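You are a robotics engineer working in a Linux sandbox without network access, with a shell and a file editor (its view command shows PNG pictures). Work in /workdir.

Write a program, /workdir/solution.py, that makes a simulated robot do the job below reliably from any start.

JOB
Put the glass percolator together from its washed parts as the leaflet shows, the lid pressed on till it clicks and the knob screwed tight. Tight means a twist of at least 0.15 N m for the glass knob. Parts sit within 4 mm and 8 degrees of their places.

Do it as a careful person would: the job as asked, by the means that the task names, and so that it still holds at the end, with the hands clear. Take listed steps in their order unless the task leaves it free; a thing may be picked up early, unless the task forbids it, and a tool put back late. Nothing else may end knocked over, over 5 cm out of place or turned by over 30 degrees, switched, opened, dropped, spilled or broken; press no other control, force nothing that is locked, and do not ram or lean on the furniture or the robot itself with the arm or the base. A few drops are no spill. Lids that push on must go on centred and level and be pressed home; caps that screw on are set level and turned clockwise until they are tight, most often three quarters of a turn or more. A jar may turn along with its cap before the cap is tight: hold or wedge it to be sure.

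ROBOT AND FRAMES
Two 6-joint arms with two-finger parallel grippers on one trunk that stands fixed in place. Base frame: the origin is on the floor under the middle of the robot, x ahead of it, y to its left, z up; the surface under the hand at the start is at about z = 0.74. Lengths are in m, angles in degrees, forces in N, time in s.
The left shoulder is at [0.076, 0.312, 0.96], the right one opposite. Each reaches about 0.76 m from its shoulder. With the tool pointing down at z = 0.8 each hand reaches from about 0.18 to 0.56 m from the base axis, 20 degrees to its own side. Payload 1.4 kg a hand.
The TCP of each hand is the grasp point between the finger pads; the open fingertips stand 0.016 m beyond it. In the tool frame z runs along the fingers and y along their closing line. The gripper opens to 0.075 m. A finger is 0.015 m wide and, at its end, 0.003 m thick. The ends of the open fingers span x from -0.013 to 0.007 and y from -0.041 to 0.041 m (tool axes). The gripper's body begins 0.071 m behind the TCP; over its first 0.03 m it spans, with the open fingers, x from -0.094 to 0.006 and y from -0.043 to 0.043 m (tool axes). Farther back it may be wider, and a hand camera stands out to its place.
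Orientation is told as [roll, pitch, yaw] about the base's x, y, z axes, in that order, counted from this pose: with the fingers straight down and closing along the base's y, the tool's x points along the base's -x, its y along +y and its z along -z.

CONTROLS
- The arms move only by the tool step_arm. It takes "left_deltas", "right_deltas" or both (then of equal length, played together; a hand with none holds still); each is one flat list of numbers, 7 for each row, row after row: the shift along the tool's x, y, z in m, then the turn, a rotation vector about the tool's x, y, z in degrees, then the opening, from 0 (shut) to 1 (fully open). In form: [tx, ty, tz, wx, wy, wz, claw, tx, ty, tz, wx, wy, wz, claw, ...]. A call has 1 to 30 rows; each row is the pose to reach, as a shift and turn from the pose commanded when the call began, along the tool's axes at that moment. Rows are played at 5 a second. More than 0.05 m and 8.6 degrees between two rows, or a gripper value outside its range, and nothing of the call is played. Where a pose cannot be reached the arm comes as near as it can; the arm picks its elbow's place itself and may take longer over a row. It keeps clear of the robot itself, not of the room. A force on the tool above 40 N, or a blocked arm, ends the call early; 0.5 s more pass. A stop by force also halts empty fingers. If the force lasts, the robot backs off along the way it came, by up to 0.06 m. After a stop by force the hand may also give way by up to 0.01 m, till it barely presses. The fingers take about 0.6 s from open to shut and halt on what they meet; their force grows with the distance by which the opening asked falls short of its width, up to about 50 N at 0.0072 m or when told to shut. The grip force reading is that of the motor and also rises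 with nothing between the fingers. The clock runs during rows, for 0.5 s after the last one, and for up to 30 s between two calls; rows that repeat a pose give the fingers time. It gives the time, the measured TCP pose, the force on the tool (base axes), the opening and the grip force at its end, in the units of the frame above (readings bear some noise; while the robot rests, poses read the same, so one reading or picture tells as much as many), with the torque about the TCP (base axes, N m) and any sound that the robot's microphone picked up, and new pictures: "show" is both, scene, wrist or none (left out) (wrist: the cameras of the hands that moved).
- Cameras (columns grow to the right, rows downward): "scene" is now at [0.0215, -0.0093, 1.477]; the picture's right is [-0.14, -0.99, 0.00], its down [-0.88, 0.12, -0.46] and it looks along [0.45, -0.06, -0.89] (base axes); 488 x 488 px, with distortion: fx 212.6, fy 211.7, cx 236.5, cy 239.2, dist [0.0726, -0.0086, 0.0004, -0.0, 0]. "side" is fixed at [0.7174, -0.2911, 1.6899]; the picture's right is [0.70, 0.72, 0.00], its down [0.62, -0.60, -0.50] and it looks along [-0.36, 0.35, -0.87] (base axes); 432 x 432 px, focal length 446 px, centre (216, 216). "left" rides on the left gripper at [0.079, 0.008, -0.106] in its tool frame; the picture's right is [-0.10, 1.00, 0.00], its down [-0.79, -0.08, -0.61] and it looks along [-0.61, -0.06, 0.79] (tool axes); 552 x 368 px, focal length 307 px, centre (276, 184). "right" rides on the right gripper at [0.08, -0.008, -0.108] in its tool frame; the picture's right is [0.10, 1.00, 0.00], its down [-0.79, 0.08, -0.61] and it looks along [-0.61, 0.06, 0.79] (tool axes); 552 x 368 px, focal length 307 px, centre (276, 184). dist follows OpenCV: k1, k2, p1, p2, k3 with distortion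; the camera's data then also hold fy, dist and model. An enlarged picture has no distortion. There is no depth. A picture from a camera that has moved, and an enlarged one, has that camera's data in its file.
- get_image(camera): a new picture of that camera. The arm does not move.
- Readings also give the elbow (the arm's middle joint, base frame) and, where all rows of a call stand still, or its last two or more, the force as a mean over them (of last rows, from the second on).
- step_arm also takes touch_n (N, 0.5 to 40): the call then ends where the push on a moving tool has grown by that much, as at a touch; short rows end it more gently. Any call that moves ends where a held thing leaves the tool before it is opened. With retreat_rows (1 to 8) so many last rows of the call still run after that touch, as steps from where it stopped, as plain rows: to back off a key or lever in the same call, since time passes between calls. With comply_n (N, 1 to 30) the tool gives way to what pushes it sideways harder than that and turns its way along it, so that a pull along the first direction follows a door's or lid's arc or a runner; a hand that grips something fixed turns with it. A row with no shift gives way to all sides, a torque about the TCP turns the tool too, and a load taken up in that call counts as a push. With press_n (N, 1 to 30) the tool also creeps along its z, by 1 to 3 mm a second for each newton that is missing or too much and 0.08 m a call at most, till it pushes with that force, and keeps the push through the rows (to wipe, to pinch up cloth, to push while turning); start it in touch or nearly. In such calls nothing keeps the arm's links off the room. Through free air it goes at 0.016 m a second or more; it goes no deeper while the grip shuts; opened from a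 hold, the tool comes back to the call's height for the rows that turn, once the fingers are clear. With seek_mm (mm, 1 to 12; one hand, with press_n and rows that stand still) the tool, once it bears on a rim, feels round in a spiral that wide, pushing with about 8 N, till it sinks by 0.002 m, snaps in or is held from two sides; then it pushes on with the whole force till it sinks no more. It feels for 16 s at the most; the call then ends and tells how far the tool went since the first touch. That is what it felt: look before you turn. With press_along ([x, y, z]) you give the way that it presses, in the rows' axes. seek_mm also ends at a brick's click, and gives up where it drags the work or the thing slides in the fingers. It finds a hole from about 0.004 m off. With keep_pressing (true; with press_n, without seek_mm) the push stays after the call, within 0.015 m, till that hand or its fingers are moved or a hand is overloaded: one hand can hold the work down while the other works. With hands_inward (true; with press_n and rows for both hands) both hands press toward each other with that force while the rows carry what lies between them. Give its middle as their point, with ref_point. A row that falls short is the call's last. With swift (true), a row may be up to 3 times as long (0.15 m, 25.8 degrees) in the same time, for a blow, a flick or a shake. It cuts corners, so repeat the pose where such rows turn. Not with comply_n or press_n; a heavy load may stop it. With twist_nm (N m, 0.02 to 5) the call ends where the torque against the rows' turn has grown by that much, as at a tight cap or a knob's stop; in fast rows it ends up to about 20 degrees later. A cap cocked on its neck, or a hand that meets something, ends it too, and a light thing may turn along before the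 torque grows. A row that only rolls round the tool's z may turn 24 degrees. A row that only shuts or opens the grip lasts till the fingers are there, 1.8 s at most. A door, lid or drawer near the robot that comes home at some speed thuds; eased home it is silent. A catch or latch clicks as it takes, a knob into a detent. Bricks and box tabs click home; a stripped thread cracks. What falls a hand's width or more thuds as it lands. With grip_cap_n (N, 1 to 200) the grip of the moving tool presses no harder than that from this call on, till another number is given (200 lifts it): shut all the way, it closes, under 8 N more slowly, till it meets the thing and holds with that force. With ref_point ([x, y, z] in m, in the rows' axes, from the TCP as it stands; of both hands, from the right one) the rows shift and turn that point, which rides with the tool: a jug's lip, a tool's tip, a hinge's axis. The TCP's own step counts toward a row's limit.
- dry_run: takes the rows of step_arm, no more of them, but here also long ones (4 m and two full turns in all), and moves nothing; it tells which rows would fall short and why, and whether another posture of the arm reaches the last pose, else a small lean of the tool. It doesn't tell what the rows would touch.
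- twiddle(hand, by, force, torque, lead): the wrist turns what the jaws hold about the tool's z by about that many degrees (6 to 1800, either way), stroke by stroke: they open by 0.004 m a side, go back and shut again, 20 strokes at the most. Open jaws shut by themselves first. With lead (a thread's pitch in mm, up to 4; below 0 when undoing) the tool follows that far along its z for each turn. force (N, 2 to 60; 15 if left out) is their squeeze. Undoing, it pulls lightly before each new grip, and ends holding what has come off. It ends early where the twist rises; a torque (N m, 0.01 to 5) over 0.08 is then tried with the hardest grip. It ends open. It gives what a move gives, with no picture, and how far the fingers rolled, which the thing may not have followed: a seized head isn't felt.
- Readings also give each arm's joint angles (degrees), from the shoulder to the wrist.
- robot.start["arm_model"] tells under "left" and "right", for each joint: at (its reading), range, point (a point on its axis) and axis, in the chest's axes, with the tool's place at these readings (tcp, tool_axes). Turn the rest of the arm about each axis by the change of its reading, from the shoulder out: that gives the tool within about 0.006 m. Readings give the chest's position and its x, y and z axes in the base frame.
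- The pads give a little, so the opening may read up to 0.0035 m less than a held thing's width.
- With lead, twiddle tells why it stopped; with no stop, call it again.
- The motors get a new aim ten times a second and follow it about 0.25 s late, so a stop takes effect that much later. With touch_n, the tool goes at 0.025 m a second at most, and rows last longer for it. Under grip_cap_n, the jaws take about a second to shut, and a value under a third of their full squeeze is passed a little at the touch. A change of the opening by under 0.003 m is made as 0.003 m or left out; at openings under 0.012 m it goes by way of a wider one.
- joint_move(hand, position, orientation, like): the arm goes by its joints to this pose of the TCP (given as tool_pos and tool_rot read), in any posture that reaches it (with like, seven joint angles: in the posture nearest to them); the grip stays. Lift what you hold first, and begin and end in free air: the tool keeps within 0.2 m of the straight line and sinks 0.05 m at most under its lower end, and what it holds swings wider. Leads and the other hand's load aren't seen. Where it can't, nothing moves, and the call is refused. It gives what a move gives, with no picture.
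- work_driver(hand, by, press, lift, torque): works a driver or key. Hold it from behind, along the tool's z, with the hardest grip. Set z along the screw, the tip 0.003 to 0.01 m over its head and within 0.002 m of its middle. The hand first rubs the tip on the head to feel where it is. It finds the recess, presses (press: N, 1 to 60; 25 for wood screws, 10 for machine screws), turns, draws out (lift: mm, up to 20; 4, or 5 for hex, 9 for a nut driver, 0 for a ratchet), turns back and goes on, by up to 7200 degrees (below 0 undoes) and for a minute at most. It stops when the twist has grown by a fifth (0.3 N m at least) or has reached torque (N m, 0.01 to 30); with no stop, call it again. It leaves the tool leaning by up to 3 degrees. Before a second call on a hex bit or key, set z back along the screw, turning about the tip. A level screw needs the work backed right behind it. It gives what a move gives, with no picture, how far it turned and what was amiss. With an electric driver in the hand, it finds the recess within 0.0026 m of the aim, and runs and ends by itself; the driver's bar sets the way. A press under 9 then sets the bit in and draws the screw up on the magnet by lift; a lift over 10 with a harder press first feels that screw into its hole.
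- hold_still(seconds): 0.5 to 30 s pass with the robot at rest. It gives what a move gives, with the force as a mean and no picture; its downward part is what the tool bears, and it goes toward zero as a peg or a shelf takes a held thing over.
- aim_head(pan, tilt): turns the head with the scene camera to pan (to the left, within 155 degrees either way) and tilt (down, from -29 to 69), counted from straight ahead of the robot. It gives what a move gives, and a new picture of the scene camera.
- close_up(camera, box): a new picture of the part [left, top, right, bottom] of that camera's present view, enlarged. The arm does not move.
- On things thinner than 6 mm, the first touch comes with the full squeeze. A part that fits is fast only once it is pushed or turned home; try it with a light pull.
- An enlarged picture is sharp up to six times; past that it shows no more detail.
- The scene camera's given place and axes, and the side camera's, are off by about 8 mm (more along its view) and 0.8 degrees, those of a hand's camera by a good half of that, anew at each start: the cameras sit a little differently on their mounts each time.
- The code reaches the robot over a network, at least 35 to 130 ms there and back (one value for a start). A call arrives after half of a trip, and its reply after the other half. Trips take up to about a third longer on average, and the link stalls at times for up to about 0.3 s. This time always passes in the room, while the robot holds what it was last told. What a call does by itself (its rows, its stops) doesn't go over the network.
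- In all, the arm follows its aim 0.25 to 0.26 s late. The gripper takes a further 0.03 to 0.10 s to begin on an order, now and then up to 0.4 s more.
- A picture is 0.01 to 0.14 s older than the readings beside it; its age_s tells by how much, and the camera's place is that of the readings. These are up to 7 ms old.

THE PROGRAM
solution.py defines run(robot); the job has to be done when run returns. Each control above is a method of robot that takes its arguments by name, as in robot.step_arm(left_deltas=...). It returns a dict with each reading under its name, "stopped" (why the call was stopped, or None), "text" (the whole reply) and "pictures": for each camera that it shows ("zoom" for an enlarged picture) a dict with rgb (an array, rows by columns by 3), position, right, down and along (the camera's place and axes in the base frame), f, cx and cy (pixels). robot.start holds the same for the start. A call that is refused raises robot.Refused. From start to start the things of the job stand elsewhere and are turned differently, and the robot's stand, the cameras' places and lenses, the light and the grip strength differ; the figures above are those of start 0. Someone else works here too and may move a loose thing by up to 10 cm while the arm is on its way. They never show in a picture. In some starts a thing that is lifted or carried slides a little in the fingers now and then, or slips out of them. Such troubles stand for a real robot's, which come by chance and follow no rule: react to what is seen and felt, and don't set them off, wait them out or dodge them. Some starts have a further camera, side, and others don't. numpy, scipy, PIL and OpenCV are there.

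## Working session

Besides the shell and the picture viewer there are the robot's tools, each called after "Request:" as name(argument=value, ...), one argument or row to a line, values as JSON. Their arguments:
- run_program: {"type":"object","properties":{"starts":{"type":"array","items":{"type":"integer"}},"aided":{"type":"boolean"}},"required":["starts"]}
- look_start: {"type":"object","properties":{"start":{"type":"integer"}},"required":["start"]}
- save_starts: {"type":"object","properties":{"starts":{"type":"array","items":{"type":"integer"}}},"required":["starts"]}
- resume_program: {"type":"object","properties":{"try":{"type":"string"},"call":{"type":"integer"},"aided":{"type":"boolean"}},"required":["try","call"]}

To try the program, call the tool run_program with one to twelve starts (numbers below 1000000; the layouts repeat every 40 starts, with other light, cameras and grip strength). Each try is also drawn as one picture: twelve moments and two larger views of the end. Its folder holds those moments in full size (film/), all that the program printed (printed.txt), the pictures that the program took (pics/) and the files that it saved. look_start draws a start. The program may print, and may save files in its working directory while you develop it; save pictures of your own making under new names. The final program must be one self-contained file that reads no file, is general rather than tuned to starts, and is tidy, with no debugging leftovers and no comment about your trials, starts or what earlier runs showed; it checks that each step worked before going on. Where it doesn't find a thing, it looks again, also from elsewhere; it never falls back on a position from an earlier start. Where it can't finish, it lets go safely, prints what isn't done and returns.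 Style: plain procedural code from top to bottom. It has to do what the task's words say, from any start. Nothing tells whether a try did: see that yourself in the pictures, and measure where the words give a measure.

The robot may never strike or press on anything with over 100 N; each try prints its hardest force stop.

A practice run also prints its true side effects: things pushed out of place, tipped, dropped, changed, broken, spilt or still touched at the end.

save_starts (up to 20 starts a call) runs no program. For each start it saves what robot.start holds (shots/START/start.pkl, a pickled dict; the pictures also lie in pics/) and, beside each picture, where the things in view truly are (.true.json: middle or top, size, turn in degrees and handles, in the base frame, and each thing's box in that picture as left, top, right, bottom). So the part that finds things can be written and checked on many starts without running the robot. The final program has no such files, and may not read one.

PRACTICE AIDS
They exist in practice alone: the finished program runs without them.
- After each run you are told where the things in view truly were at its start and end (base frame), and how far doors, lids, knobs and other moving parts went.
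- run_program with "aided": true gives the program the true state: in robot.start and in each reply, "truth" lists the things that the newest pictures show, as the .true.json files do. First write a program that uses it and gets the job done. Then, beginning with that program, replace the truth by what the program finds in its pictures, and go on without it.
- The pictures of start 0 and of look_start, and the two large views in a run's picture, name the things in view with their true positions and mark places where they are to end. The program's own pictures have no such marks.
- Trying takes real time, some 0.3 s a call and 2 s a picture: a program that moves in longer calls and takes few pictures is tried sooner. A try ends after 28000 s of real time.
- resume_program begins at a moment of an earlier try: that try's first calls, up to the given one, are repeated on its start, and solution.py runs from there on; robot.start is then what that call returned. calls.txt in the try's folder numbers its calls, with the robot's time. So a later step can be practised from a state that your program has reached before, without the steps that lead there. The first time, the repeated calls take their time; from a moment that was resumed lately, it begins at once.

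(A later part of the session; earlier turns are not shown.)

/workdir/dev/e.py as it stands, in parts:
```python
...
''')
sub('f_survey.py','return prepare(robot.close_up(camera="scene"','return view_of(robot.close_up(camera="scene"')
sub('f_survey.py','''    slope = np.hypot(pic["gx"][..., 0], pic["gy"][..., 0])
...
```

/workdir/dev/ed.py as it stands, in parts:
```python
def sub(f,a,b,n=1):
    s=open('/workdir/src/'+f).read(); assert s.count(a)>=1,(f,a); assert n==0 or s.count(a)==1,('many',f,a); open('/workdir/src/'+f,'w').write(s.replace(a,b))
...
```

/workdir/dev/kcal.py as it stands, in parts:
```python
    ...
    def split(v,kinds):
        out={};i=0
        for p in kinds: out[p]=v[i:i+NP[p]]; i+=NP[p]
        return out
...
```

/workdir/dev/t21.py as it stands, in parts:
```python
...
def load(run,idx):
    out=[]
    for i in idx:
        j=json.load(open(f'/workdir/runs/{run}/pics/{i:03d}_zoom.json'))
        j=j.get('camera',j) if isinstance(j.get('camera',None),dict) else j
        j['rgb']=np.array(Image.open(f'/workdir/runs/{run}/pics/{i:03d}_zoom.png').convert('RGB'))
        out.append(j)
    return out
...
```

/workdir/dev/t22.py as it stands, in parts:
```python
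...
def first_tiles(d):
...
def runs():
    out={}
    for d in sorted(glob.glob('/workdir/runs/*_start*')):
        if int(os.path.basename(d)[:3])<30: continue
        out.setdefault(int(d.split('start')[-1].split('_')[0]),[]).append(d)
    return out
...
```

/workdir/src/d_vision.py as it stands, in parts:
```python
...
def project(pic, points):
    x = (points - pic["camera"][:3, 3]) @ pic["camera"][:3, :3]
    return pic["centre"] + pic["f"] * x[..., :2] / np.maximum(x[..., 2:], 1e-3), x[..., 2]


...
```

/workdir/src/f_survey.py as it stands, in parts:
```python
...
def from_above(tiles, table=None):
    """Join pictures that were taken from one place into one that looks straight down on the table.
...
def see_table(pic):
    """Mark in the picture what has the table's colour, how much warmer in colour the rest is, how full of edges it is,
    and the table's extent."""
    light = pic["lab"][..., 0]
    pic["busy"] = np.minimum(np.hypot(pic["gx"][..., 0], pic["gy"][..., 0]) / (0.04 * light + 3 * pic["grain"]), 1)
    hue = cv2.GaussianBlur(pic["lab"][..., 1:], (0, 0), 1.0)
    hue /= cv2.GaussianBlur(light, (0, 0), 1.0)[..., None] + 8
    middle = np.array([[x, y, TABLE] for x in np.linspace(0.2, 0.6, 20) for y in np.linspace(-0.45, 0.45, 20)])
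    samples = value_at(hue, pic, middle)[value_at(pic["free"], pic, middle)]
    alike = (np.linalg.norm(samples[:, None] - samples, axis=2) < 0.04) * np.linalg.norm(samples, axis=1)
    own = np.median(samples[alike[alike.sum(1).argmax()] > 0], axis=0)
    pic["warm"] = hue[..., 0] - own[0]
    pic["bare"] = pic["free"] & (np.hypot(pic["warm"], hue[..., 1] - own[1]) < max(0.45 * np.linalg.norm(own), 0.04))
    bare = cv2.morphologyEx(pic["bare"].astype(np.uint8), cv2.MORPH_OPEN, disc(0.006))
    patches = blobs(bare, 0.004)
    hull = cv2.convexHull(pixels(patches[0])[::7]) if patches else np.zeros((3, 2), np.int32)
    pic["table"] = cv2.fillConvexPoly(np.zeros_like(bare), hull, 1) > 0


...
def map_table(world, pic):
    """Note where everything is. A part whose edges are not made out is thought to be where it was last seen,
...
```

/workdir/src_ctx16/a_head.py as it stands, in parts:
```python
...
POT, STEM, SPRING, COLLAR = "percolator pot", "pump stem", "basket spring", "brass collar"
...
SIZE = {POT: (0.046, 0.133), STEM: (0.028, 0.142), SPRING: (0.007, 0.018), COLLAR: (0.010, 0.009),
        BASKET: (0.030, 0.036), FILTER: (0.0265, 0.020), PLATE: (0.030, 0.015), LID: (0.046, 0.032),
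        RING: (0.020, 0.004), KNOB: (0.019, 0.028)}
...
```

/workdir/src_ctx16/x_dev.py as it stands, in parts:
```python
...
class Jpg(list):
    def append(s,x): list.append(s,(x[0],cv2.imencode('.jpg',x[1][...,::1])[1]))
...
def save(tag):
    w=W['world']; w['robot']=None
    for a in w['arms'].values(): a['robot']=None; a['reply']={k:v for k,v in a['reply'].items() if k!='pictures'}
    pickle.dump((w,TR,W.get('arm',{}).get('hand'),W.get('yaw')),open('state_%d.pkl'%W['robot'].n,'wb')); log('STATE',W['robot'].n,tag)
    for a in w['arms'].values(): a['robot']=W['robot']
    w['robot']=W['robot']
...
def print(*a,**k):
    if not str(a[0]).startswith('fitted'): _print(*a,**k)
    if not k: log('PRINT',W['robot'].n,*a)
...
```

```bash
cd /workdir/dev; python3 - <<'E'
from ed import *
sub('f_survey.py','''    alike = (np.linalg.norm(samples[:, None] - samples, axis=2) < 0.04) * np.linalg.norm(samples, axis=1)
''','''    # Whatever the light, the table is bluer than the floor and the robot.
    alike = (np.linalg.norm(samples[:, None] - samples, axis=2) < 0.04) * np.exp(-samples[:, 0] / 0.1)
''')
E
cd ..; python3 dev/final.py; python3 dev/t21.py
```

```text
unused top ['run']
2617 lines; over 130: 0 over 120: 0
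{'position': [0.0259, 0.0001, 1.4805], 'right': [0.0006, -1.0, 0.0], 'down': [-0.866, -0.0005, -0.5001], 'along': [0.5001, 0.0003, -0.866], 'f': 631.4, 'cx': -161.3, 'cy': 96.2, 'age_s': 0.072}
0.595 [0.461 0.009 0.74 ]
0.372 [0.469 0.009 0.74 ]
0.358 [0.45  0.009 0.74 ]
0.151 [ 0.446 -0.198  0.74 ]
0.204 [0.44  0.008 0.74 ]
0.157 [0.799 0.076 0.74 ]
0.129 [0.678 0.078 0.74 ]
0.133 [0.683 0.079 0.74 ]
{'pot': [460.8, 9.0, 740.0], 'lid': [525.5, -234.5, 740.0], 'stem': [608.9, 118.4, 740.0], 'knob': [553.0, -425.0, 740.0], 'basket': [454.9, -116.3, 740.0], 'filter': [452.1, -342.2, 740.0], 'collar': [438.9, 305.9, 740.0], 'ring': [420.6, 121.7, 760.0], 'plate': [696.1, -59.2, 740.0], 'spring': [615.1, 207.4, 740.0]} {'basket spring'}
```

View /workdir/tmp/a.png

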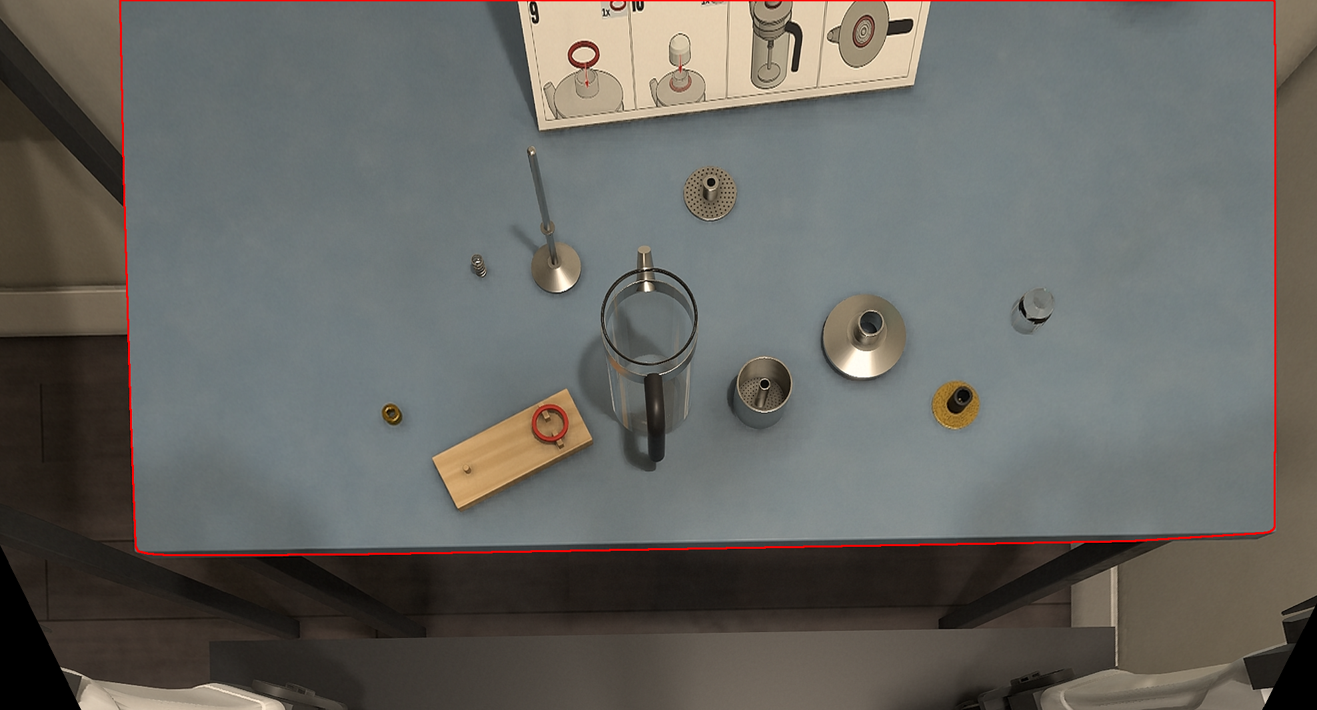

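```bash
cd /workdir; cat > dev/t23.py <<'E'
import sys
sys.argv[0]='x'
exec(open('/workdir/dev/t22.py').read())
part,nparts=int(sys.argv[1]),int(sys.argv[2])
S=sorted(int(os.path.basename(f)[:-4]) for f in glob.glob('/workdir/tmp/above/*.run'))
S=[s for s in S if 80<=s<=107 or s in(20,28,29,30,31,32,33,34,35,36,37,38,39,59,202,221,223)]
def go(t,gain):
    t=[dict(x,rgb=np.clip(x['rgb']*np.float32(gain),0,255).astype(np.uint8)) for x in t]
    pic=from_above(t); w={'arms':{},'stack':{},'not at':[],'parts':{},'rough':set(),'handled':None}; map_table(w,pic); return w
for s in S[part::nparts]:
    t=first_tiles(pickle.load(open(f'/workdir/tmp/above/{s}.run','rb')))
    w0=go(t,(1,1,1)); line=f"{s} miss {[n.split()[1] for n in SIZE if n not in w0['parts']]} rough {[n.split()[1] for n in w0['rough'] if n!=SPRING]}"
    for g in ((1.08,1,.91),(.92,1,1.09)):
        w=go(t,g)
        bad=[n.split()[1] for n in w0['parts'] if n not in w['parts'] or np.linalg.norm((w['parts'][n]-w0['parts'][n])[:2,3])>.015]
        line+=f" | {bad} area {w['table'].sum()/w0['table'].sum():.2f} boxes {len(w['boxes'])-len(w0['boxes'])} board {(w['board'] is None)!=(w0['board'] is None)}"
    print(line,flush=True)
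E
export OMP_NUM_THREADS=1 OPENBLAS_NUM_THREADS=1; (timeout 560 python3 dev/t23.py 0 2 > tmp/o0.txt 2>&1 &  timeout 560 python3 dev/t23.py 1 2 > tmp/o1.txt 2>&1; wait); sort -n tmp/o0.txt tmp/o1.txt
```

```text
20 miss [] rough [] | [] area 1.00 boxes 0 board False | [] area 1.00 boxes 0 board False
28 miss [] rough [] | [] area 1.00 boxes 0 board False | [] area 1.01 boxes 0 board False
29 miss [] rough [] | [] area 1.00 boxes 0 board False | [] area 1.01 boxes 0 board False
30 miss [] rough [] | [] area 0.99 boxes 0 board False | [] area 1.02 boxes -1 board False
31 miss [] rough [] | [] area 1.00 boxes 0 board False | [] area 1.01 boxes 0 board False
32 miss ['stem', 'filter'] rough ['collar'] | [] area 1.00 boxes 0 board False | ['spring'] area 1.03 boxes -1 board False
33 miss [] rough [] | [] area 1.00 boxes 0 board False | [] area 1.02 boxes -1 board False
34 miss [] rough ['stem'] | [] area 1.00 boxes 0 board False | ['stem'] area 1.00 boxes 0 board False
35 miss [] rough [] | [] area 0.99 boxes 0 board False | [] area 1.03 boxes -1 board False
36 miss [] rough [] | [] area 1.00 boxes 0 board False | [] area 1.01 boxes 0 board False
37 miss [] rough [] | [] area 0.99 boxes 0 board False | [] area 1.02 boxes -1 board False
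38 miss [] rough [] | [] area 1.00 boxes 0 board False | [] area 1.02 boxes -1 board False
39 miss [] rough [] | [] area 0.99 boxes 0 board False | [] area 1.02 boxes 0 board False
59 miss [] rough [] | [] area 1.00 boxes 0 board False | [] area 1.01 boxes 0 board False
80 miss ['collar'] rough [] | [] area 0.99 boxes 0 board False | [] area 1.03 boxes -1 board False
81 miss [] rough ['plate'] | ['spring'] area 1.00 boxes 0 board False | [] area 1.02 boxes -1 board False
82 miss [] rough [] | [] area 1.00 boxes 0 board False | ['spring'] area 1.00 boxes 0 board False
83 miss [] rough [] | [] area 0.99 boxes 0 board False | [] area 1.02 boxes -1 board False
84 miss [] rough [] | [] area 0.99 boxes 0 board False | [] area 1.07 boxes -1 board False
85 miss [] rough [] | [] area 0.99 boxes 1 board False | [] area 1.03 boxes 0 board False
86 miss ['lid', 'ring'] rough ['basket', 'collar', 'filter', 'plate', 'pot', 'stem'] | ['spring', 'collar', 'basket', 'filter', 'plate'] area 1.00 boxes 0 board False | ['spring', 'collar', 'basket', 'filter', 'plate'] area 1.00 boxes 0 board False
87 miss [] rough [] | [] area 0.99 boxes 0 board False | [] area 1.02 boxes -1 board False
88 miss [] rough [] | [] area 1.00 boxes 0 board False | [] area 1.03 boxes -1 board False
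89 miss [] rough [] | [] area 1.00 boxes 0 board False | [] area 1.01 boxes 0 board False
90 miss [] rough [] | [] area 1.00 boxes 0 board False | [] area 1.00 boxes 0 board False
91 miss [] rough [] | [] area 1.00 boxes 0 board False | [] area 1.02 boxes -1 board False
92 miss [] rough [] | [] area 0.99 boxes 0 board False | [] area 1.02 boxes -1 board False
93 miss [] rough [] | [] area 0.99 boxes 0 board False | [] area 1.02 boxes -1 board False
94 miss [] rough [] | [] area 0.99 boxes 0 board False | [] area 1.05 boxes -1 board False
95 miss [] rough [] | [] area 1.00 boxes 0 board False | [] area 1.01 boxes 0 board False
96 miss [] rough [] | [] area 1.00 boxes 0 board False | [] area 1.01 boxes 0 board False
97 miss ['knob'] rough [] | [] area 1.00 boxes 0 board False | [] area 1.01 boxes 0 board False
98 miss [] rough [] | [] area 1.00 boxes 0 board False | [] area 1.02 boxes -1 board False
99 miss ['stem'] rough [] | [] area 0.99 boxes 0 board False | ['spring'] area 1.02 boxes -1 board False
```

```bash
cd /workdir; for s in 32 34 80 81 86 97 99; do python3 -c "import pickle;print(pickle.load(open('tmp/above/$s.run','rb')))"; done; ls -d runs/*start86* runs/*start99* runs/*start97*; cat > dev/t24.py <<'E'
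import sys
sys.argv[0]='x'
exec(open('/workdir/dev/t22.py').read())
ims=[]
for a in sys.argv[1:]:
    s,*g=a.split(':'); g=(1+float(g[0]),1,1-float(g[0])) if g else (1,1,1)
    t=first_tiles(pickle.load(open(f'/workdir/tmp/above/{s}.run','rb')) if s.isdigit() else '/workdir/runs/'+s)
    t=[dict(x,rgb=np.clip(x['rgb']*np.float32(g),0,255).astype(np.uint8)) for x in t]
    pic=from_above(t); w={'arms':{},'stack':{},'not at':[],'parts':{},'rough':set(),'handled':None}; map_table(w,pic)
    im=pic['rgb'].copy(); cs,_=cv2.findContours(pic['table'].astype(np.uint8),cv2.RETR_LIST,cv2.CHAIN_APPROX_SIMPLE); cv2.drawContours(im,cs,-1,(255,0,0),2)
    for n,p in w['parts'].items():
        uv=project(pic,p[:3,3])[0].astype(int); cv2.putText(im,n.split()[1]+'?'*(n in w['rough']),tuple(uv.tolist()),0,1,(255,255,0),2)
    b=np.dstack([pic['bare']*255]*3).astype(np.uint8)
    ims.append(cv2.resize(np.hstack([im,b]),None,fx=.4,fy=.4,interpolation=cv2.INTER_AREA)); print(a,len(w['boxes']))
Image.fromarray(np.vstack(ims)).save('/workdir/tmp/a.png')
E
python3 dev/t24.py 86 203 94:-0.08
```

```text
/workdir/runs/078_start32
/workdir/runs/077_start34
/workdir/runs/067_start80
/workdir/runs/067_start81
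/workdir/runs/063_start86
/workdir/runs/068_start97
/workdir/runs/069_start99
runs/059_start86
runs/060_start86
runs/061_start86
runs/062_start86
runs/063_start86
runs/068_start97
runs/068_start99
runs/069_start99
86 2
203 2
94:-0.08 1
```

View /workdir/tmp/a.png

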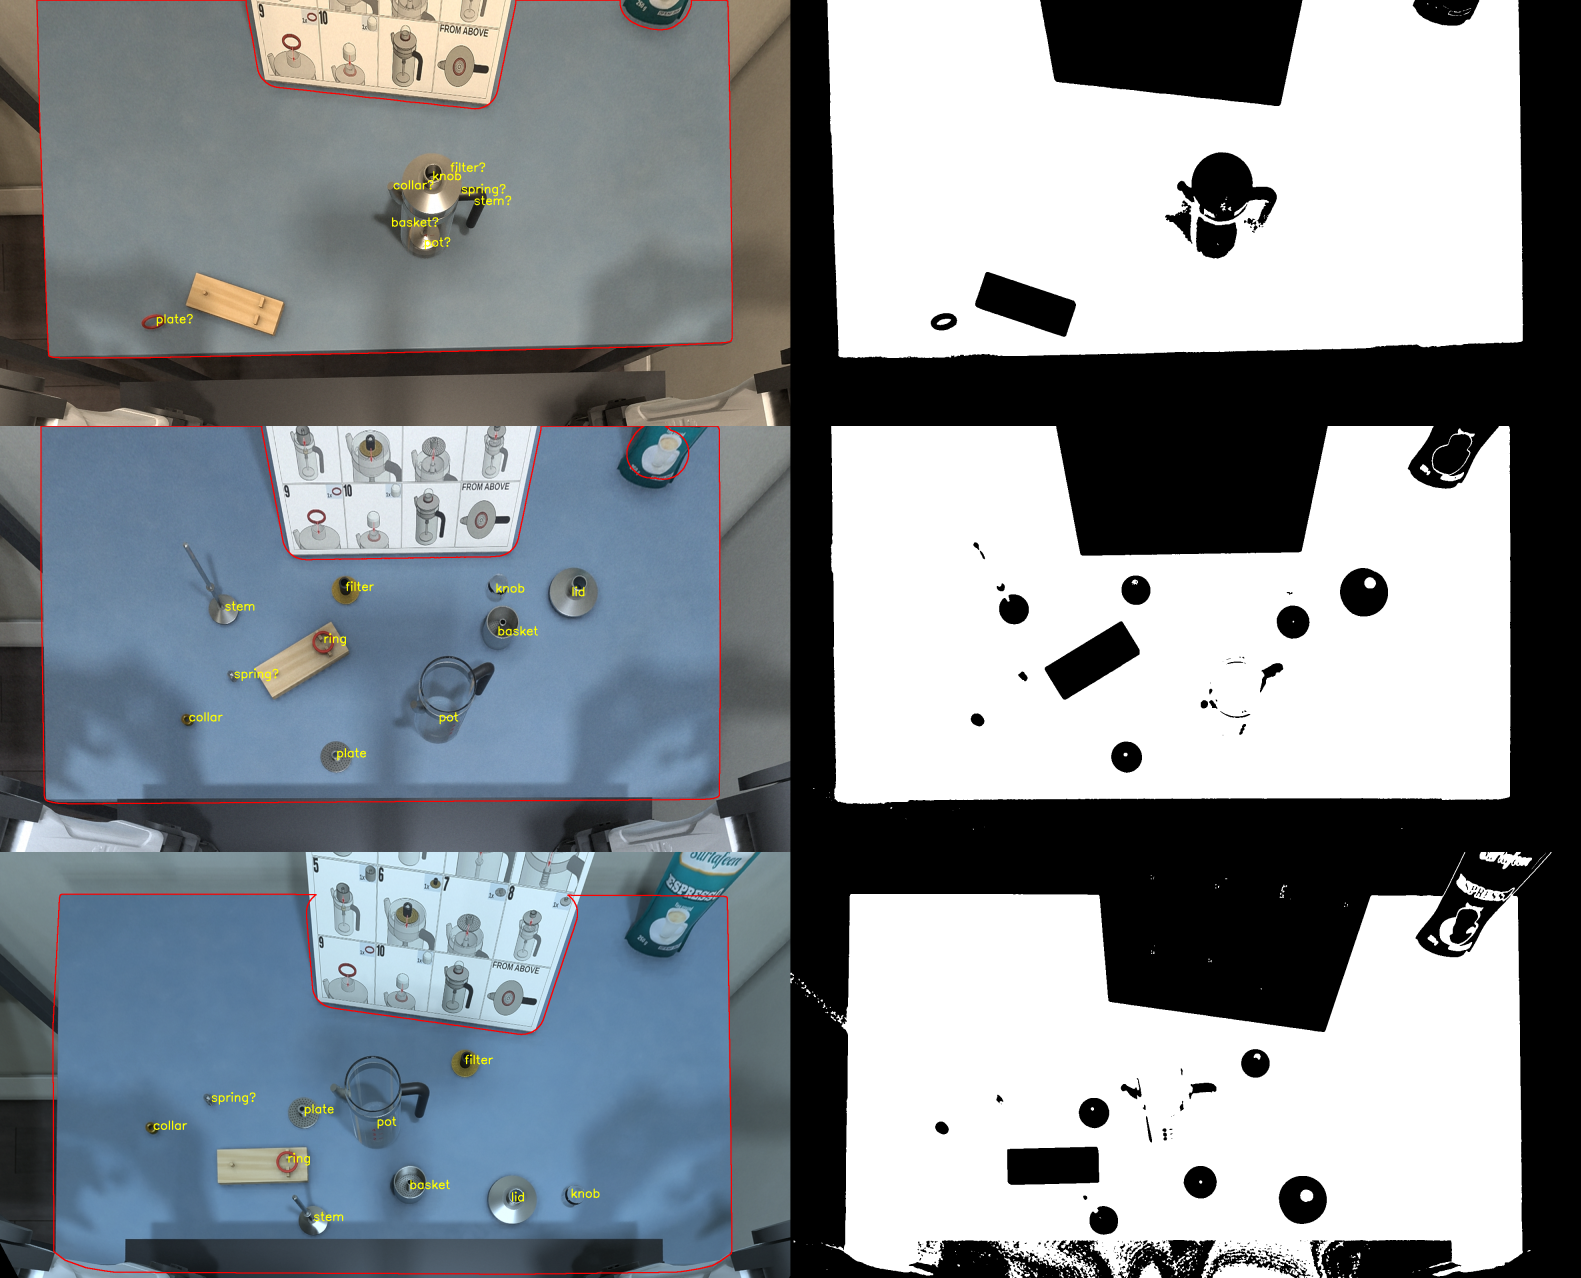

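```bash
cd /workdir/dev; python3 - <<'E'
from ed import *
sub('f_survey.py','''    pic["bare"] = pic["free"] & (np.hypot(pic["warm"], hue[..., 1] - own[1]) < max(0.45 * np.linalg.norm(own), 0.04))
''','''    tolerance = np.clip(0.45 * np.linalg.norm(own), 0.04, 0.075)
    pic["bare"] = pic["free"] & (np.hypot(pic["warm"], hue[..., 1] - own[1]) < tolerance)
''')
E
cd ..; python3 dev/final.py; python3 dev/t24.py 203 94:-0.08 203:-0.04 202:0.04
```

```text
unused top ['run']
2618 lines; over 130: 0 over 120: 0
203 2
94:-0.08 2
203:-0.04 2
202:0.04 1
```

View /workdir/tmp/a.png

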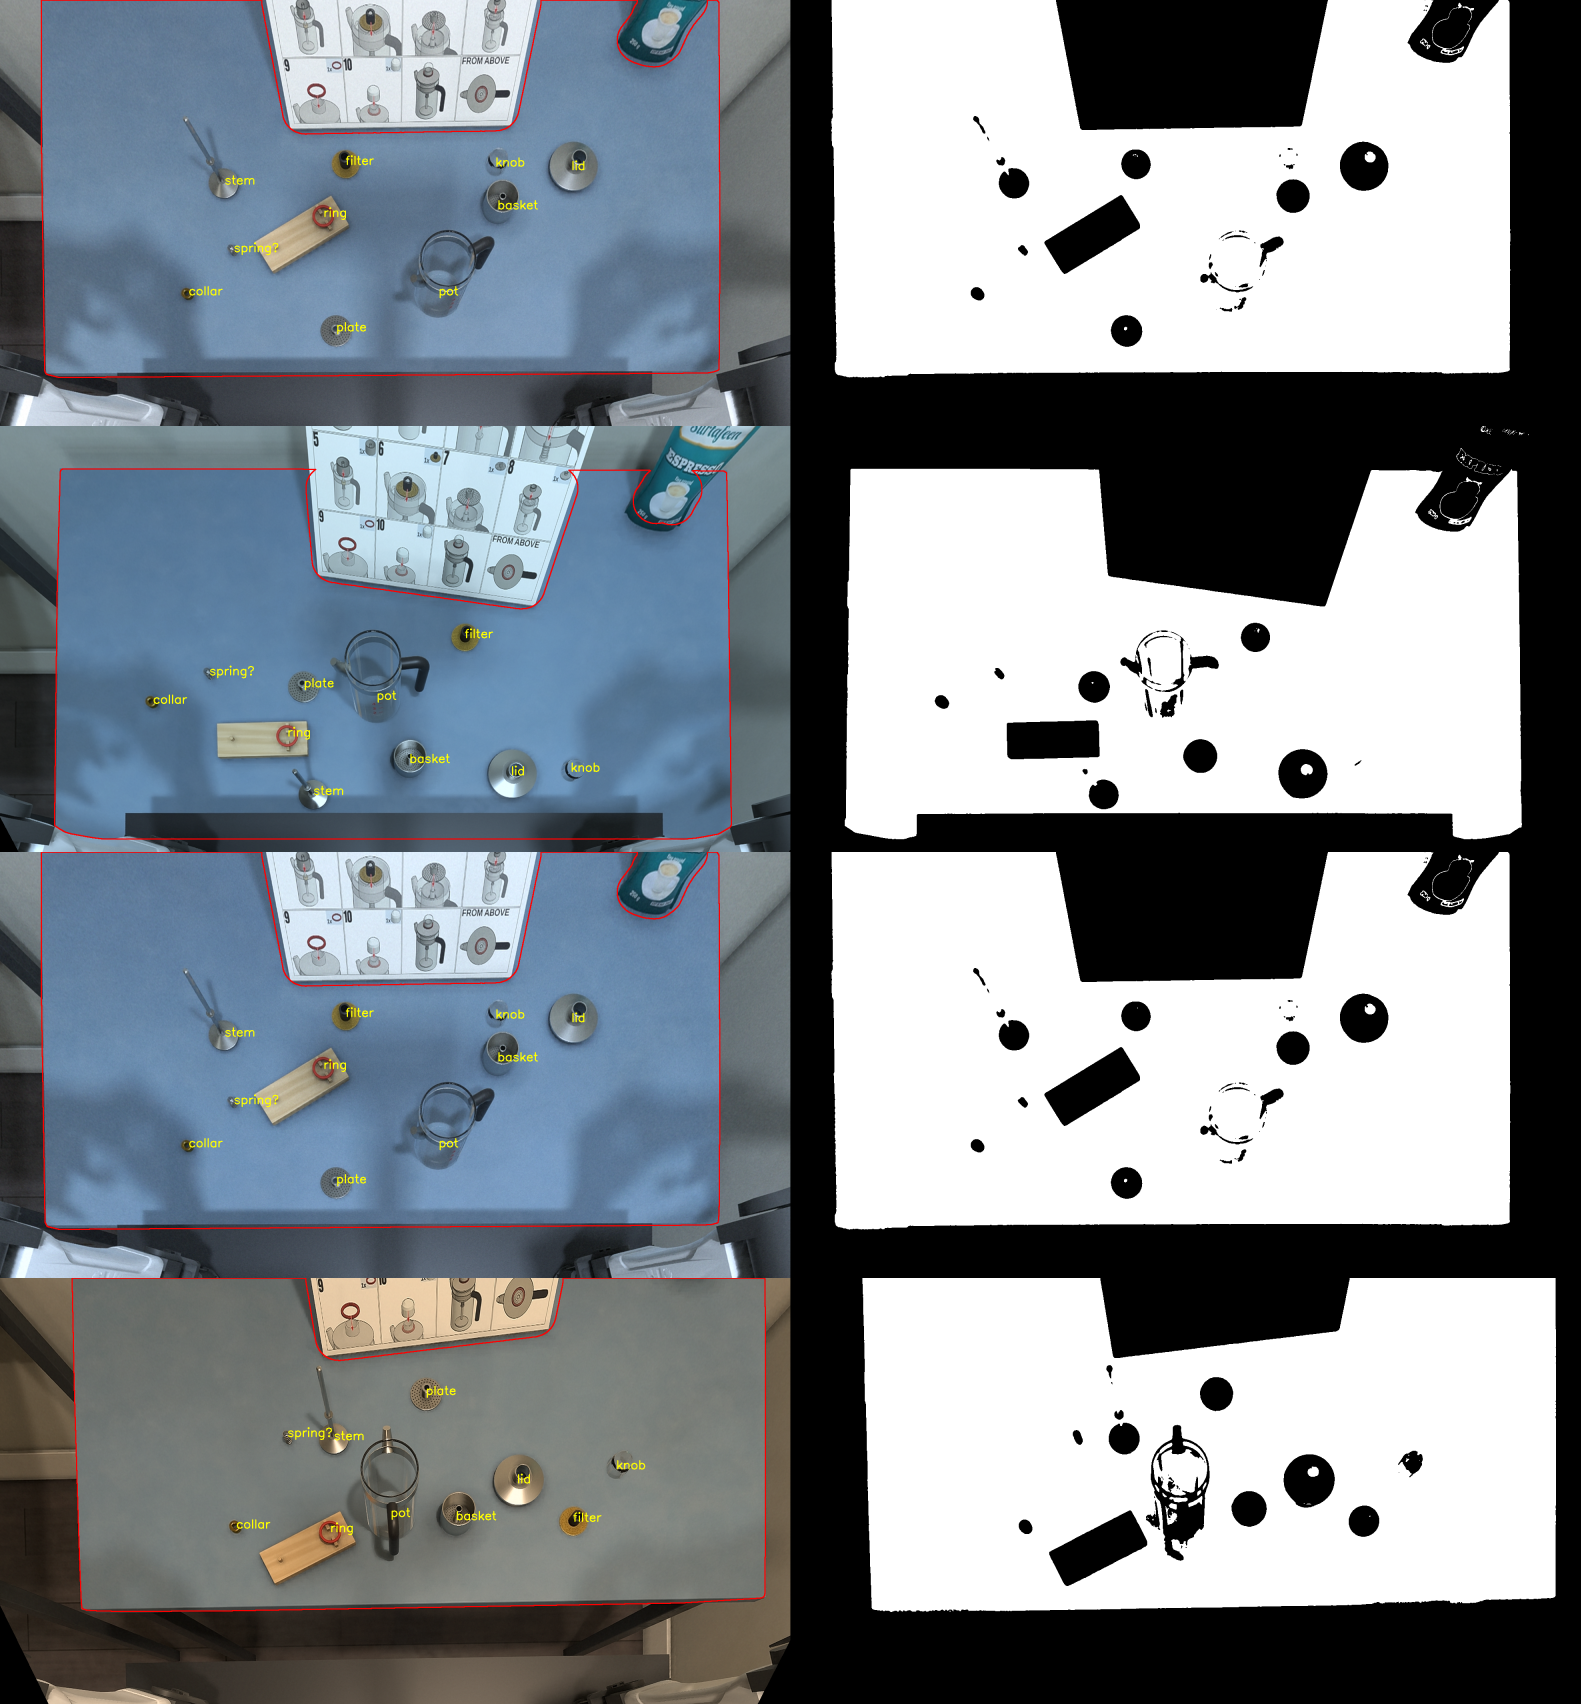

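```bash
cd /workdir; cp solution.py tmp/final_v5.py; cat runs/085_start262/printed.txt; grep -n -i -v "step_arm$\|close_up$" runs/085_start262/calls.txt | cut -c1-200 | head -40; cat src/h_place.py
```

```text
fitted: the pump stem
fitted: the basket spring
fitted: the brass collar
fitted: the coffee basket
fitted: the mesh filter
spreader plate: the left arm stopped: stopped in row 6 (left hand): the held thing left the tool; the commanded pose is now the measured one
fitted: the spreader plate
pot lid: the pot is not where it was
pot lid: the pot is not where it was
pot lid: the pot is not where it was
pot lid: the pot is not where it was
fitted: the pot lid
fitted: the sealing ring
glass knob: the right arm stopped: stopped in row 3 (right hand): the force on the tool passed its limit at 40 N (the readings are from after the stop); the commanded pose is now the measured one
fitted: the glass knob
The percolator is put together.
11:11 20.7 s aim_head
288:288 456.8 s aim_head
398:398 624.0 s aim_head
421:421 661.6 s aim_head
462:462 732.9 s aim_head
484:484 769.6 s aim_head
662:662 1045.4 s aim_head


# ---------------------------------------------------------------- setting a part in its place

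STEM_TOP, NECK_TOP = 0.146, 0.157
# Heights above the table: of what the part has to go over, and of its underside when it is let go and when seated.
PLACE = {STEM: (0.132, 0.005, 0.004), SPRING: (STEM_TOP, 0.075, 0.062), COLLAR: (STEM_TOP, 0.083, 0.080),
         BASKET: (STEM_TOP, 0.092, 0.089), FILTER: (STEM_TOP, 0.098, 0.091), PLATE: (STEM_TOP, 0.127, 0.125),
         LID: (STEM_TOP, 0.127, 0.125), RING: (0.163, 0.161, 0.143), KNOB: (NECK_TOP, 0.1535, 0.147)}
# These have room at first, and have to be lined up only at this height:
# with the pot's floor, the basket's tube and the pot's rim.
NARROWS = {STEM: 0.03, FILTER: 0.125, LID: SIZE[POT][1]}
THREADED = (SPRING, COLLAR, BASKET, FILTER, PLATE)
HOVER, RING_BIAS, RING_FORK = 0.007, 0.001, 0.0315
# How the ring may catch on the lid's neck: its tilt, and how far it hangs out to its low side.
RING_SLANTS = (15, 0), (23, 0), (31, 0.002), (33, 0.008), (34, 0.0135)


def release_height(name, pitch):
    """How low the part can be brought before it is let go, without the fingers meeting the pot's rim."""
    loose = PLACE[name][1]
    if name in (LID, RING, KNOB):
        return loose
    sections = np.array([FINGER_BODIES[0][4:], FINGER_WAIST, FINGER_BODIES[1][4:5] + FINGER_BODIES[1][6:]])
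    corners = both_fingers(sections, GRIP[name][0] + 0.008)[0]
    edges = np.vstack([np.linspace(corners[0, 1], corners[1, 1]), np.linspace(corners[1, 1], corners[2, 1]),
                       np.linspace(corners[0, 3], corners[1, 3]), np.linspace(corners[1, 3], corners[2, 3])])
    points = carry(grip_pose(name, np.array([0, 0, loose]), 0, pitch), edges / 1000)
    return loose + max(0, 0.134 - points[np.hypot(*points[:, :2].T) > 0.04, 2].min())


def best_place(world, arm, name, pitch):
    """The best yaw to set the part into the pot with, and its cost."""
    pot = pot_axis(world)
    yaws = heading(pot - arm["base"]) + YAWS
    entry, loose = PLACE[name][0], release_height(name, pitch)
    goals = grip_pose(name, pot + UP * loose, yaws, pitch)
    cost = postures(world, arm, goals, UP * (entry + 0.025 - loose), GRIP[name][0] + 0.006, (POT, name))[1]
    return yaws[cost.argmin()], cost.min()


def stack_solids(world, names):
    """These parts as things that hide what is behind them, as far as they are in the pot. The spring hides nothing."""
    poses = {POT: np.eye(4), **world["stack"]}
    return [(MODELS[name]["profile"], world["parts"][POT] @ pose) for name, pose in poses.items()
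            if name in names and name != SPRING]


def held_solid(arm):
    if arm["held"] in (None, SPRING):
        return []
    return [(MODELS[arm["held"]]["profile"], tool_pose(arm) @ arm["grasp"])]


def see_pot(world, arm, aside):
    """Find the pot in the hand's camera by its rim, or by its lid once that is on."""
    known, lift = world["parts"][POT], UP * PLACE[LID][2]
    name = LID if LID in world["stack"] else POT
    solids = held_solid(arm) + stack_solids(world, (RING, KNOB))
    for window in (aside, aside + 0.012):
        seen, score, cov = look(arm, name, shifted(known, lift) if name == LID else known, window, solids)
        if score > GOOD[name]:
            break
    else:
        distrust(arm)
        raise Trouble("the pot is not where it was")
    lever = np.eye(6)
    if name == POT:
        lever[:3, 3:] = np.cross(np.eye(3), -lift)
        seen = seen @ upright(lift)
    if aside > 0.01:
        seen = learn(arm, seen, lever @ cov @ lever.T, known[:3, 3] + lift)
    world["parts"][POT] = frame(known[:3, :3], seen[:3, 3] - lift)


def come_to_pot(world, arm, goals, gap=None):
    """Move to one of these tool poses, or near it, and find the pot from there."""
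    top = pot_axis(world, SIZE[POT][1])
    rim = top + SIZE[POT][0] * level(np.arange(0, 360, 15))
    travel(world, arm, vantage(world, arm, goals, rim, unsure(arm, top) / 2, gap or arm["opening"]), gap)
    if arm["held"]:
        check_grip(arm)
    see_pot(world, arm, unsure(arm, top))


def see_stacked(world, arm, name, slack, above=0.0):
    """Measure how a part stands in the pot: in its seat, or up to so much above it.
    Gives the share of it that was found."""
    pot, m = world["parts"][POT], MODELS[name]
    pose = pot @ world["stack"][name]
    points = carry(pose, m["at"][m["at"][:, 2] > 0.1] if name == STEM else m["at"])
    pic = snap(arm, np.vstack([points, points + UP * above]), 0.006)
    pic["solids"] = stack_solids(world, set(SIZE) - {name}) + held_solid(arm)
    guesses = [pose] + [shifted(pose, pic["camera"][:3, :2] @ shift * project(pic, pose[:3, 3])[1] / pic["f"])
                        for _, shift in slide(m, pose, pic, 40)]
    guesses += [shifted(pose, UP * height) for height in np.arange(0.004, above, 0.004)]
    guesses = [each for guess in guesses for each in spun(guess, (0, 90, 180, 270) if name == SPRING else (0,))]
    prior = pot @ upright(UP * PLACE[name][2]) if above == 0 else None
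    pose, score, _ = max((fit(m, guess, [pic], slack, prior) for guess in guesses), key=lambda x: x[1])
    if score > 0.2:
        world["stack"][name] = np.linalg.inv(pot) @ pose
    return score


def see_stem(world, arm):
    return see_stacked(world, arm, STEM, (0.001, 0.001, 0.0004, 0.7, 0.7, 0.01))


def check_seat(world, arm, name, yaw, pitch):
    """See whether a part has slid down the stem to its seat. One that hangs above it is taken hold of, to be set anew.
    Gives whether it was to be seen."""
    seat, slack = PLACE[name][2], (0.0015, 0.0015, 0.004, 3, 3, 20 if name == SPRING else 0.01)
    score = see_stacked(world, arm, name, slack, STEM_TOP - seat + 0.004)
    pose = world["parts"][POT] @ world["stack"][name]
    hangs = world["stack"][name][2, 3] > max(seat + 0.004, release_height(name, pitch) - 0.003)
    if hangs and score > GOOD[name] + 0.1 * (name == SPRING):
        goal = grip_pose(name, pose[:3, 3], yaw, pitch)
        reach(arm, frame(goal[:3, :3], np.r_[goal[:2, 3], tool_pose(arm)[2, 3]]), gap=GRIP[name][0] + 0.008, pace=0.5)
        reach(arm, goal, pace=0.3, free=False)
        grip(arm, name, pose)
        del world["stack"][name]
        raise Trouble("the %s hangs above its seat" % name)
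    world["stack"][name] = upright(UP * seat)
    return score > GOOD[name]


def target(world, name, height):
    """The point at that height on the axis that the part has to follow, and the way of that axis."""
    guide = world["parts"][POT] @ (world["stack"][STEM] if name in THREADED else np.eye(4))
    return carry(guide, UP * (world["parts"][POT][2, 3] + height - guide[2, 3])), guide[:3, 2]


def hold_at(arm, at, axis, yaw):
    """The tool's pose that holds the part's underside at that point, along that axis."""
    if arm["held"] == RING:
        axis = turn(level(yaw) * np.radians(-4)) @ axis
    held = tool_pose(arm) @ arm["grasp"]
    rot = swing(held[:3, 2], axis) @ tool_pose(arm)[:3, :3]
    rot = turn(axis * np.radians((yaw - heading(rot[:, 1]) + 270) % 360 - 180)) @ rot
    return frame(rot, at - rot @ arm["grasp"][:3, 3])


def line_up(world, arm, name, yaw, entry):
    """Bring the part over its place, so that a turn of the shoulder alone will thread it on at that height."""
    enough = {STEM: 0.002, LID: 0.0008, KNOB: 0.0009}.get(name, 0.0006)
    reach(arm, hold_at(arm, *target(world, name, entry + HOVER), yaw), pace=0.5)
    for _ in range(10):
        if name != STEM:
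            # Deep in the pot, the stem is seen through glass, which bends its outline.
            check_grip(arm)
        see_pot(world, arm, 0.005)
        at, axis = target(world, name, entry)
        if name == RING:
            # Squeezed at its wall and seen at a slant, the ring looks nearer than it is.
            at = at - RING_BIAS * level(yaw)
        held = tool_pose(arm) @ arm["grasp"]
        step = way_to(arm, arm["grasp"][:3, 3], at, [0, 1, 3])
        miss = np.abs(step[[0, 3]] * [0.0075, 0.0043]).max()
        note("line", name, step=step[[0, 1, 3]], miss=miss * 1000, q=arm["q"])
        if held[2, 3] < at[2] + 0.002 or angle_between(held[:3, 2], axis) > (8 if name == RING else 3.5):
            rise(arm, 0.012, pace=0.5)
            reach(arm, hold_at(arm, *target(world, name, entry + HOVER), yaw), pace=0.3)
        elif miss < enough:
            return
        else:
            creep(arm, step * [1, 0, 1, 1, 1, 1], np.array([0.04, 9, 9, 0.09, 9, 9]))
    if miss > enough + 0.001:
        raise Trouble("the %s cannot be lined up" % name)


def height_of(world, arm):
    """How high the held part's underside is above the pot's."""
    return (tool_pose(arm) @ arm["grasp"])[2, 3] - world["parts"][POT][2, 3]


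def sink(world, arm, height):
    """Lower the held part to that height by the shoulder alone, pressing with a few newtons at most.
    Gives whether it got there."""
    start = arm["q"] + arm["sag"]
    name = arm["held"]
    step = way_to(arm, arm["grasp"][:3, 3], target(world, name, height)[0], [0, 1, 3])[1]
    shoulder = np.eye(6)[1]
    for lead in (0.7, 1.0, 1.3, 1.6):
        aims = [start + shoulder * (lead * arm["friction"][1] + share * step) for share in (0.3, 0.6, 0.8, 1, 1, 1)]
        send(arm, aims[0 if lead < 1 else 3:])
        if height_of(world, arm) < height + 0.002:
            break
    send(arm, [arm["q"] + arm["sag"]])
    return height_of(world, arm) < height + 0.003


def press_lid(arm):
    """Press the lid down, harder step by step, till it clicks."""
    middle = carry(arm["grasp"], UP * 0.025)
    for force in (6, 10, 14, 17, 20, 23, 26, 29):
        press(arm, middle, force)
        if "snap" in arm["heard"] or "click" in arm["heard"]:
            break
    press(arm, middle, 0)
    note("pressed", LID, force=force)
    if "snap" not in arm["heard"] and "click" not in arm["heard"]:
        raise Trouble("the lid does not click")


def see_knob(world, arm):
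    """How far the knob stands above its seat, or None where it does not stand level on the lid."""
    score = see_stacked(world, arm, KNOB, (0.001, 0.001, 0.004, 4, 4, 0.01), 0.01)
    knob, world["stack"][KNOB] = world["stack"][KNOB], upright(UP * PLACE[KNOB][2])
    return knob[2, 3] - PLACE[KNOB][2] if score > GOOD[KNOB] and angle_between(knob[:3, 2], UP) < 8 else None


def see_ring(world, arm):
    """Find the ring flat on the lid or caught aslant on its neck. Gives its pose from the pot's foot, along the
    base's axes, and the share of it that was found."""
    pot, m = pot_axis(world), MODELS[RING]
    pic = snap(arm, pot[None] + UP * 0.15, 0.036)
    pic["solids"] = stack_solids(world, set(SIZE) - {RING})
    flat = fit(m, upright(pot + UP * PLACE[RING][2]), [pic], (0.0015, 0.0015, 0.0008, 1.5, 1.5, 0.01))
    guesses = [frame(turn(level(way + 90) * np.radians(tilt)), pot + UP * 0.1517 + aside * level(way))
               for way in range(0, 360, 20) for tilt, aside in RING_SLANTS]
    caught = max([fit(m, guess, [pic], (0.002, 0.002, 0.004, 6, 6, 0.01)) for guess in guesses]
                 + [locate(m, guesses, pic, 0.006, 0, 12)], key=lambda x: x[1])
    note("ring", RING, flat=flat[1], caught=caught[1], at=(caught[0][:3, 3] - pot) * 1000, tilt_=np.degrees(caught[0][:2, 2]))
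    pose, score, _ = flat if flat[1] > caught[1] - 0.05 else caught
    return shifted(pose, -pot), score


def turn_across(world, arm, way, gap):
    """Turn the hand above the lid so that its fingers close along that way, as nearly as they can.
    Gives the tool's turn."""
    pot = pot_axis(world)
    yaws, pitches = heading(pot - arm["base"]) + YAWS, PLACE_PITCHES[:, None]
    rots = attitude(yaws, pitches)
    q, cost = postures(world, arm, frame(rots, pot + UP * 0.18 - rots @ TIP), UP * -0.035, gap, (POT,))
    cost += 8 * (level(yaws) @ way) ** 2 + slant_cost(pitches)
    if cost.min() == np.inf:
        raise Trouble("the hand has no room above the lid")
    best = np.unravel_index(cost.argmin(), cost.shape)
    travel(world, arm, q[best], gap)
    see_pot(world, arm, 0.008)
    return rots[best]


def push_ring(world, arm, high):
    """Push the ring down the neck with a fingertip on either side of it, beginning on its highest point."""
    out = unit(high * [1, 1, 0])
    rot = turn_across(world, arm, out, RING_FORK)
    pot = pot_axis(world)
    start = pot + out * min(high @ out - RING_WALL + 0.001, 0) + UP * (max(high[2], NECK_TOP) + 0.004)
    reach(arm, frame(rot, start - rot @ TIP), pace=0.5)
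    see_pot(world, arm, 0.004)
    start, pot = start + pot_axis(world) - pot, pot_axis(world)
    settle(arm, TIP, start, 0.0007, 0.003)
    if np.hypot(*(start - pot)[:2]) > 0.001:
        reach(arm, frame(rot, pot + UP * (NECK_TOP + 0.001) - rot @ TIP), pace=0.3, free=False)
        settle(arm, TIP, pot + UP * (NECK_TOP + 0.001), 0.0007, 0.003)
    note("fork", RING, off=1000 * (carry(tool_pose(arm), TIP) - pot), askew=np.degrees(np.arccos(abs(rot[:, 1] @ out))))
    reach(arm, frame(rot, pot + UP * 0.146 - rot @ TIP), pace=0.3, free=False)
    note("forked", RING, off=1000 * (carry(tool_pose(arm), TIP) - pot))
    rise(arm, 0.025, pace=0.5)


def take_ring(world, arm, ring, high):
    """Take the ring by the highest point of its wall."""
    rot = turn_across(world, arm, unit(ring[:3, 2] * [1, 1, 0]), wide_gap(RING))
    pot = pot_axis(world)
    at = pot + np.r_[high[:2], max(high[2] - 0.006, NECK_TOP + 0.001)]
    for height in (0.01, 0):
        reach(arm, frame(rot, at + UP * height - rot @ TIP), pace=0.3)
        settle(arm, TIP, at + UP * height, 0.001, 0.001 + height)
    set_gap(arm, 0, grip_cap_n=GRIP[RING][2])
    arm["held"], arm["grasp"] = RING, np.linalg.inv(tool_pose(arm)) @ shifted(ring, pot)


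def seat_ring(world, arm, yaw, pitch):
    """See to it that the ring lies flat on the lid. Gives whether it is on the lid at all."""
    for _ in range(6):
        for aside in (0, 35, -35):
            rot = attitude(yaw + aside, pitch)
            travel(world, arm, inverse(arm, frame(rot, pot_axis(world, 0.19) - rot @ TIP))[0], 0.05)
            see_pot(world, arm, 0.005)
            ring, score = see_ring(world, arm)
            if score > 0.4:
                break
        else:
            return False
        if ring[2, 3] < PLACE[RING][2] + 0.002:
            return True
        high = carry(ring, UP * SIZE[RING][1]) + RING_WALL * unit(UP - ring[:3, 2] * ring[2, 2] + 1e-9)
        if np.hypot(*ring[:2, 3]) > 0.005:
            take_ring(world, arm, ring, high)
            raise Trouble("the ring hangs beside the lid's neck")
        push_ring(world, arm, high)
    raise Trouble("the ring does not go down")


def held_pitch(arm):
    """The hand's pitch when the part that it holds is upright."""
    return np.degrees(np.arctan2(arm["grasp"][0, 2], -arm["grasp"][2, 2]))


def viewpoint(world, arm, name):
    """The yaw and pitch at which this hand works best on the part in the pot."""
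    places = [best_place(world, arm, name, pitch) for pitch in PLACE_PITCHES]
    k = (np.array(places)[:, 1] + slant_cost(PLACE_PITCHES)).argmin()
    return places[k][0], PLACE_PITCHES[k]


def in_place(world, arm, name):
    """See with the hand, which is above the pot, whether the part is where it belongs."""
    if name == STEM:
        return see_stem(world, arm) > 0.25
    if name == KNOB:
        return see_knob(world, arm) is not None
    yaw, pitch = viewpoint(world, arm, name)
    return seat_ring(world, arm, yaw, pitch) if name == RING else check_seat(world, arm, name, yaw, pitch)


def place(world, arm, name):
    """Set the held part in its place and let it go."""
    world["over pot"], pitch = name, held_pitch(arm)
    yaw = best_place(world, arm, name, pitch)[0]
    entry, loose, seat = PLACE[name][0], release_height(name, pitch), PLACE[name][2]
    aside = level(yaw + 90) * (SIZE[name][0] + 0.015) * (1 if arm["hand"] == "left" else -1)
    above = pot_axis(world, entry + 0.025)
    come_to_pot(world, arm, [hold_at(arm, above + side * aside, UP, yaw) for side in (1, -1, 0)])
    if name in THREADED:
        see_stem(world, arm)
    above = target(world, name, entry + 0.02)
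    reach(arm, hold_at(arm, *above, yaw), pace=0.7)
    if name in NARROWS:
        check_grip(arm)
        settle(arm, arm["grasp"][:3, 3], above[0], 0.0015, 0.01)
        entry = NARROWS[name]
    if name == RING:
        # The finger inside the ring comes down on the lid's neck.
        fingertip = carry(tool_pose(arm), FINGER_OUTLINE / 1000)[:, 2].min()
        loose = NECK_TOP + max((tool_pose(arm) @ arm["grasp"])[2, 3] - fingertip, -0.001)
        entry = loose + 0.001
    line_up(world, arm, name, yaw, entry)
    arm["heard"] = ""
    entered = sink(world, arm, max(entry - 0.006, loose))
    note("entered", name, ok=entered)
    if entered and loose < entry - 0.006:
        reach(arm, hold_at(arm, *target(world, name, loose), yaw), pace=0.3, free=False)
    note("lowered", name)
    if not entered or height_of(world, arm) > loose + 0.015:
        raise Trouble("the %s does not go on" % name)
    if name == LID:
        press_lid(arm)
    let_go(arm, GRIP[name][0] + 0.008)
    world["stack"][name] = upright(UP * seat)
    rise(arm, 0.03 + max(STEM_TOP - loose - GRIP[name][1], 0), pace=0.5)
    note("released", name)
    see_pot(world, arm, 0.004)
    if name in THREADED:
        see_stem(world, arm)
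        check_seat(world, arm, name, yaw, pitch)
    elif name != LID and not in_place(world, arm, name):
        del world["stack"][name]
        raise Trouble("the %s is not in its place" % name)
```

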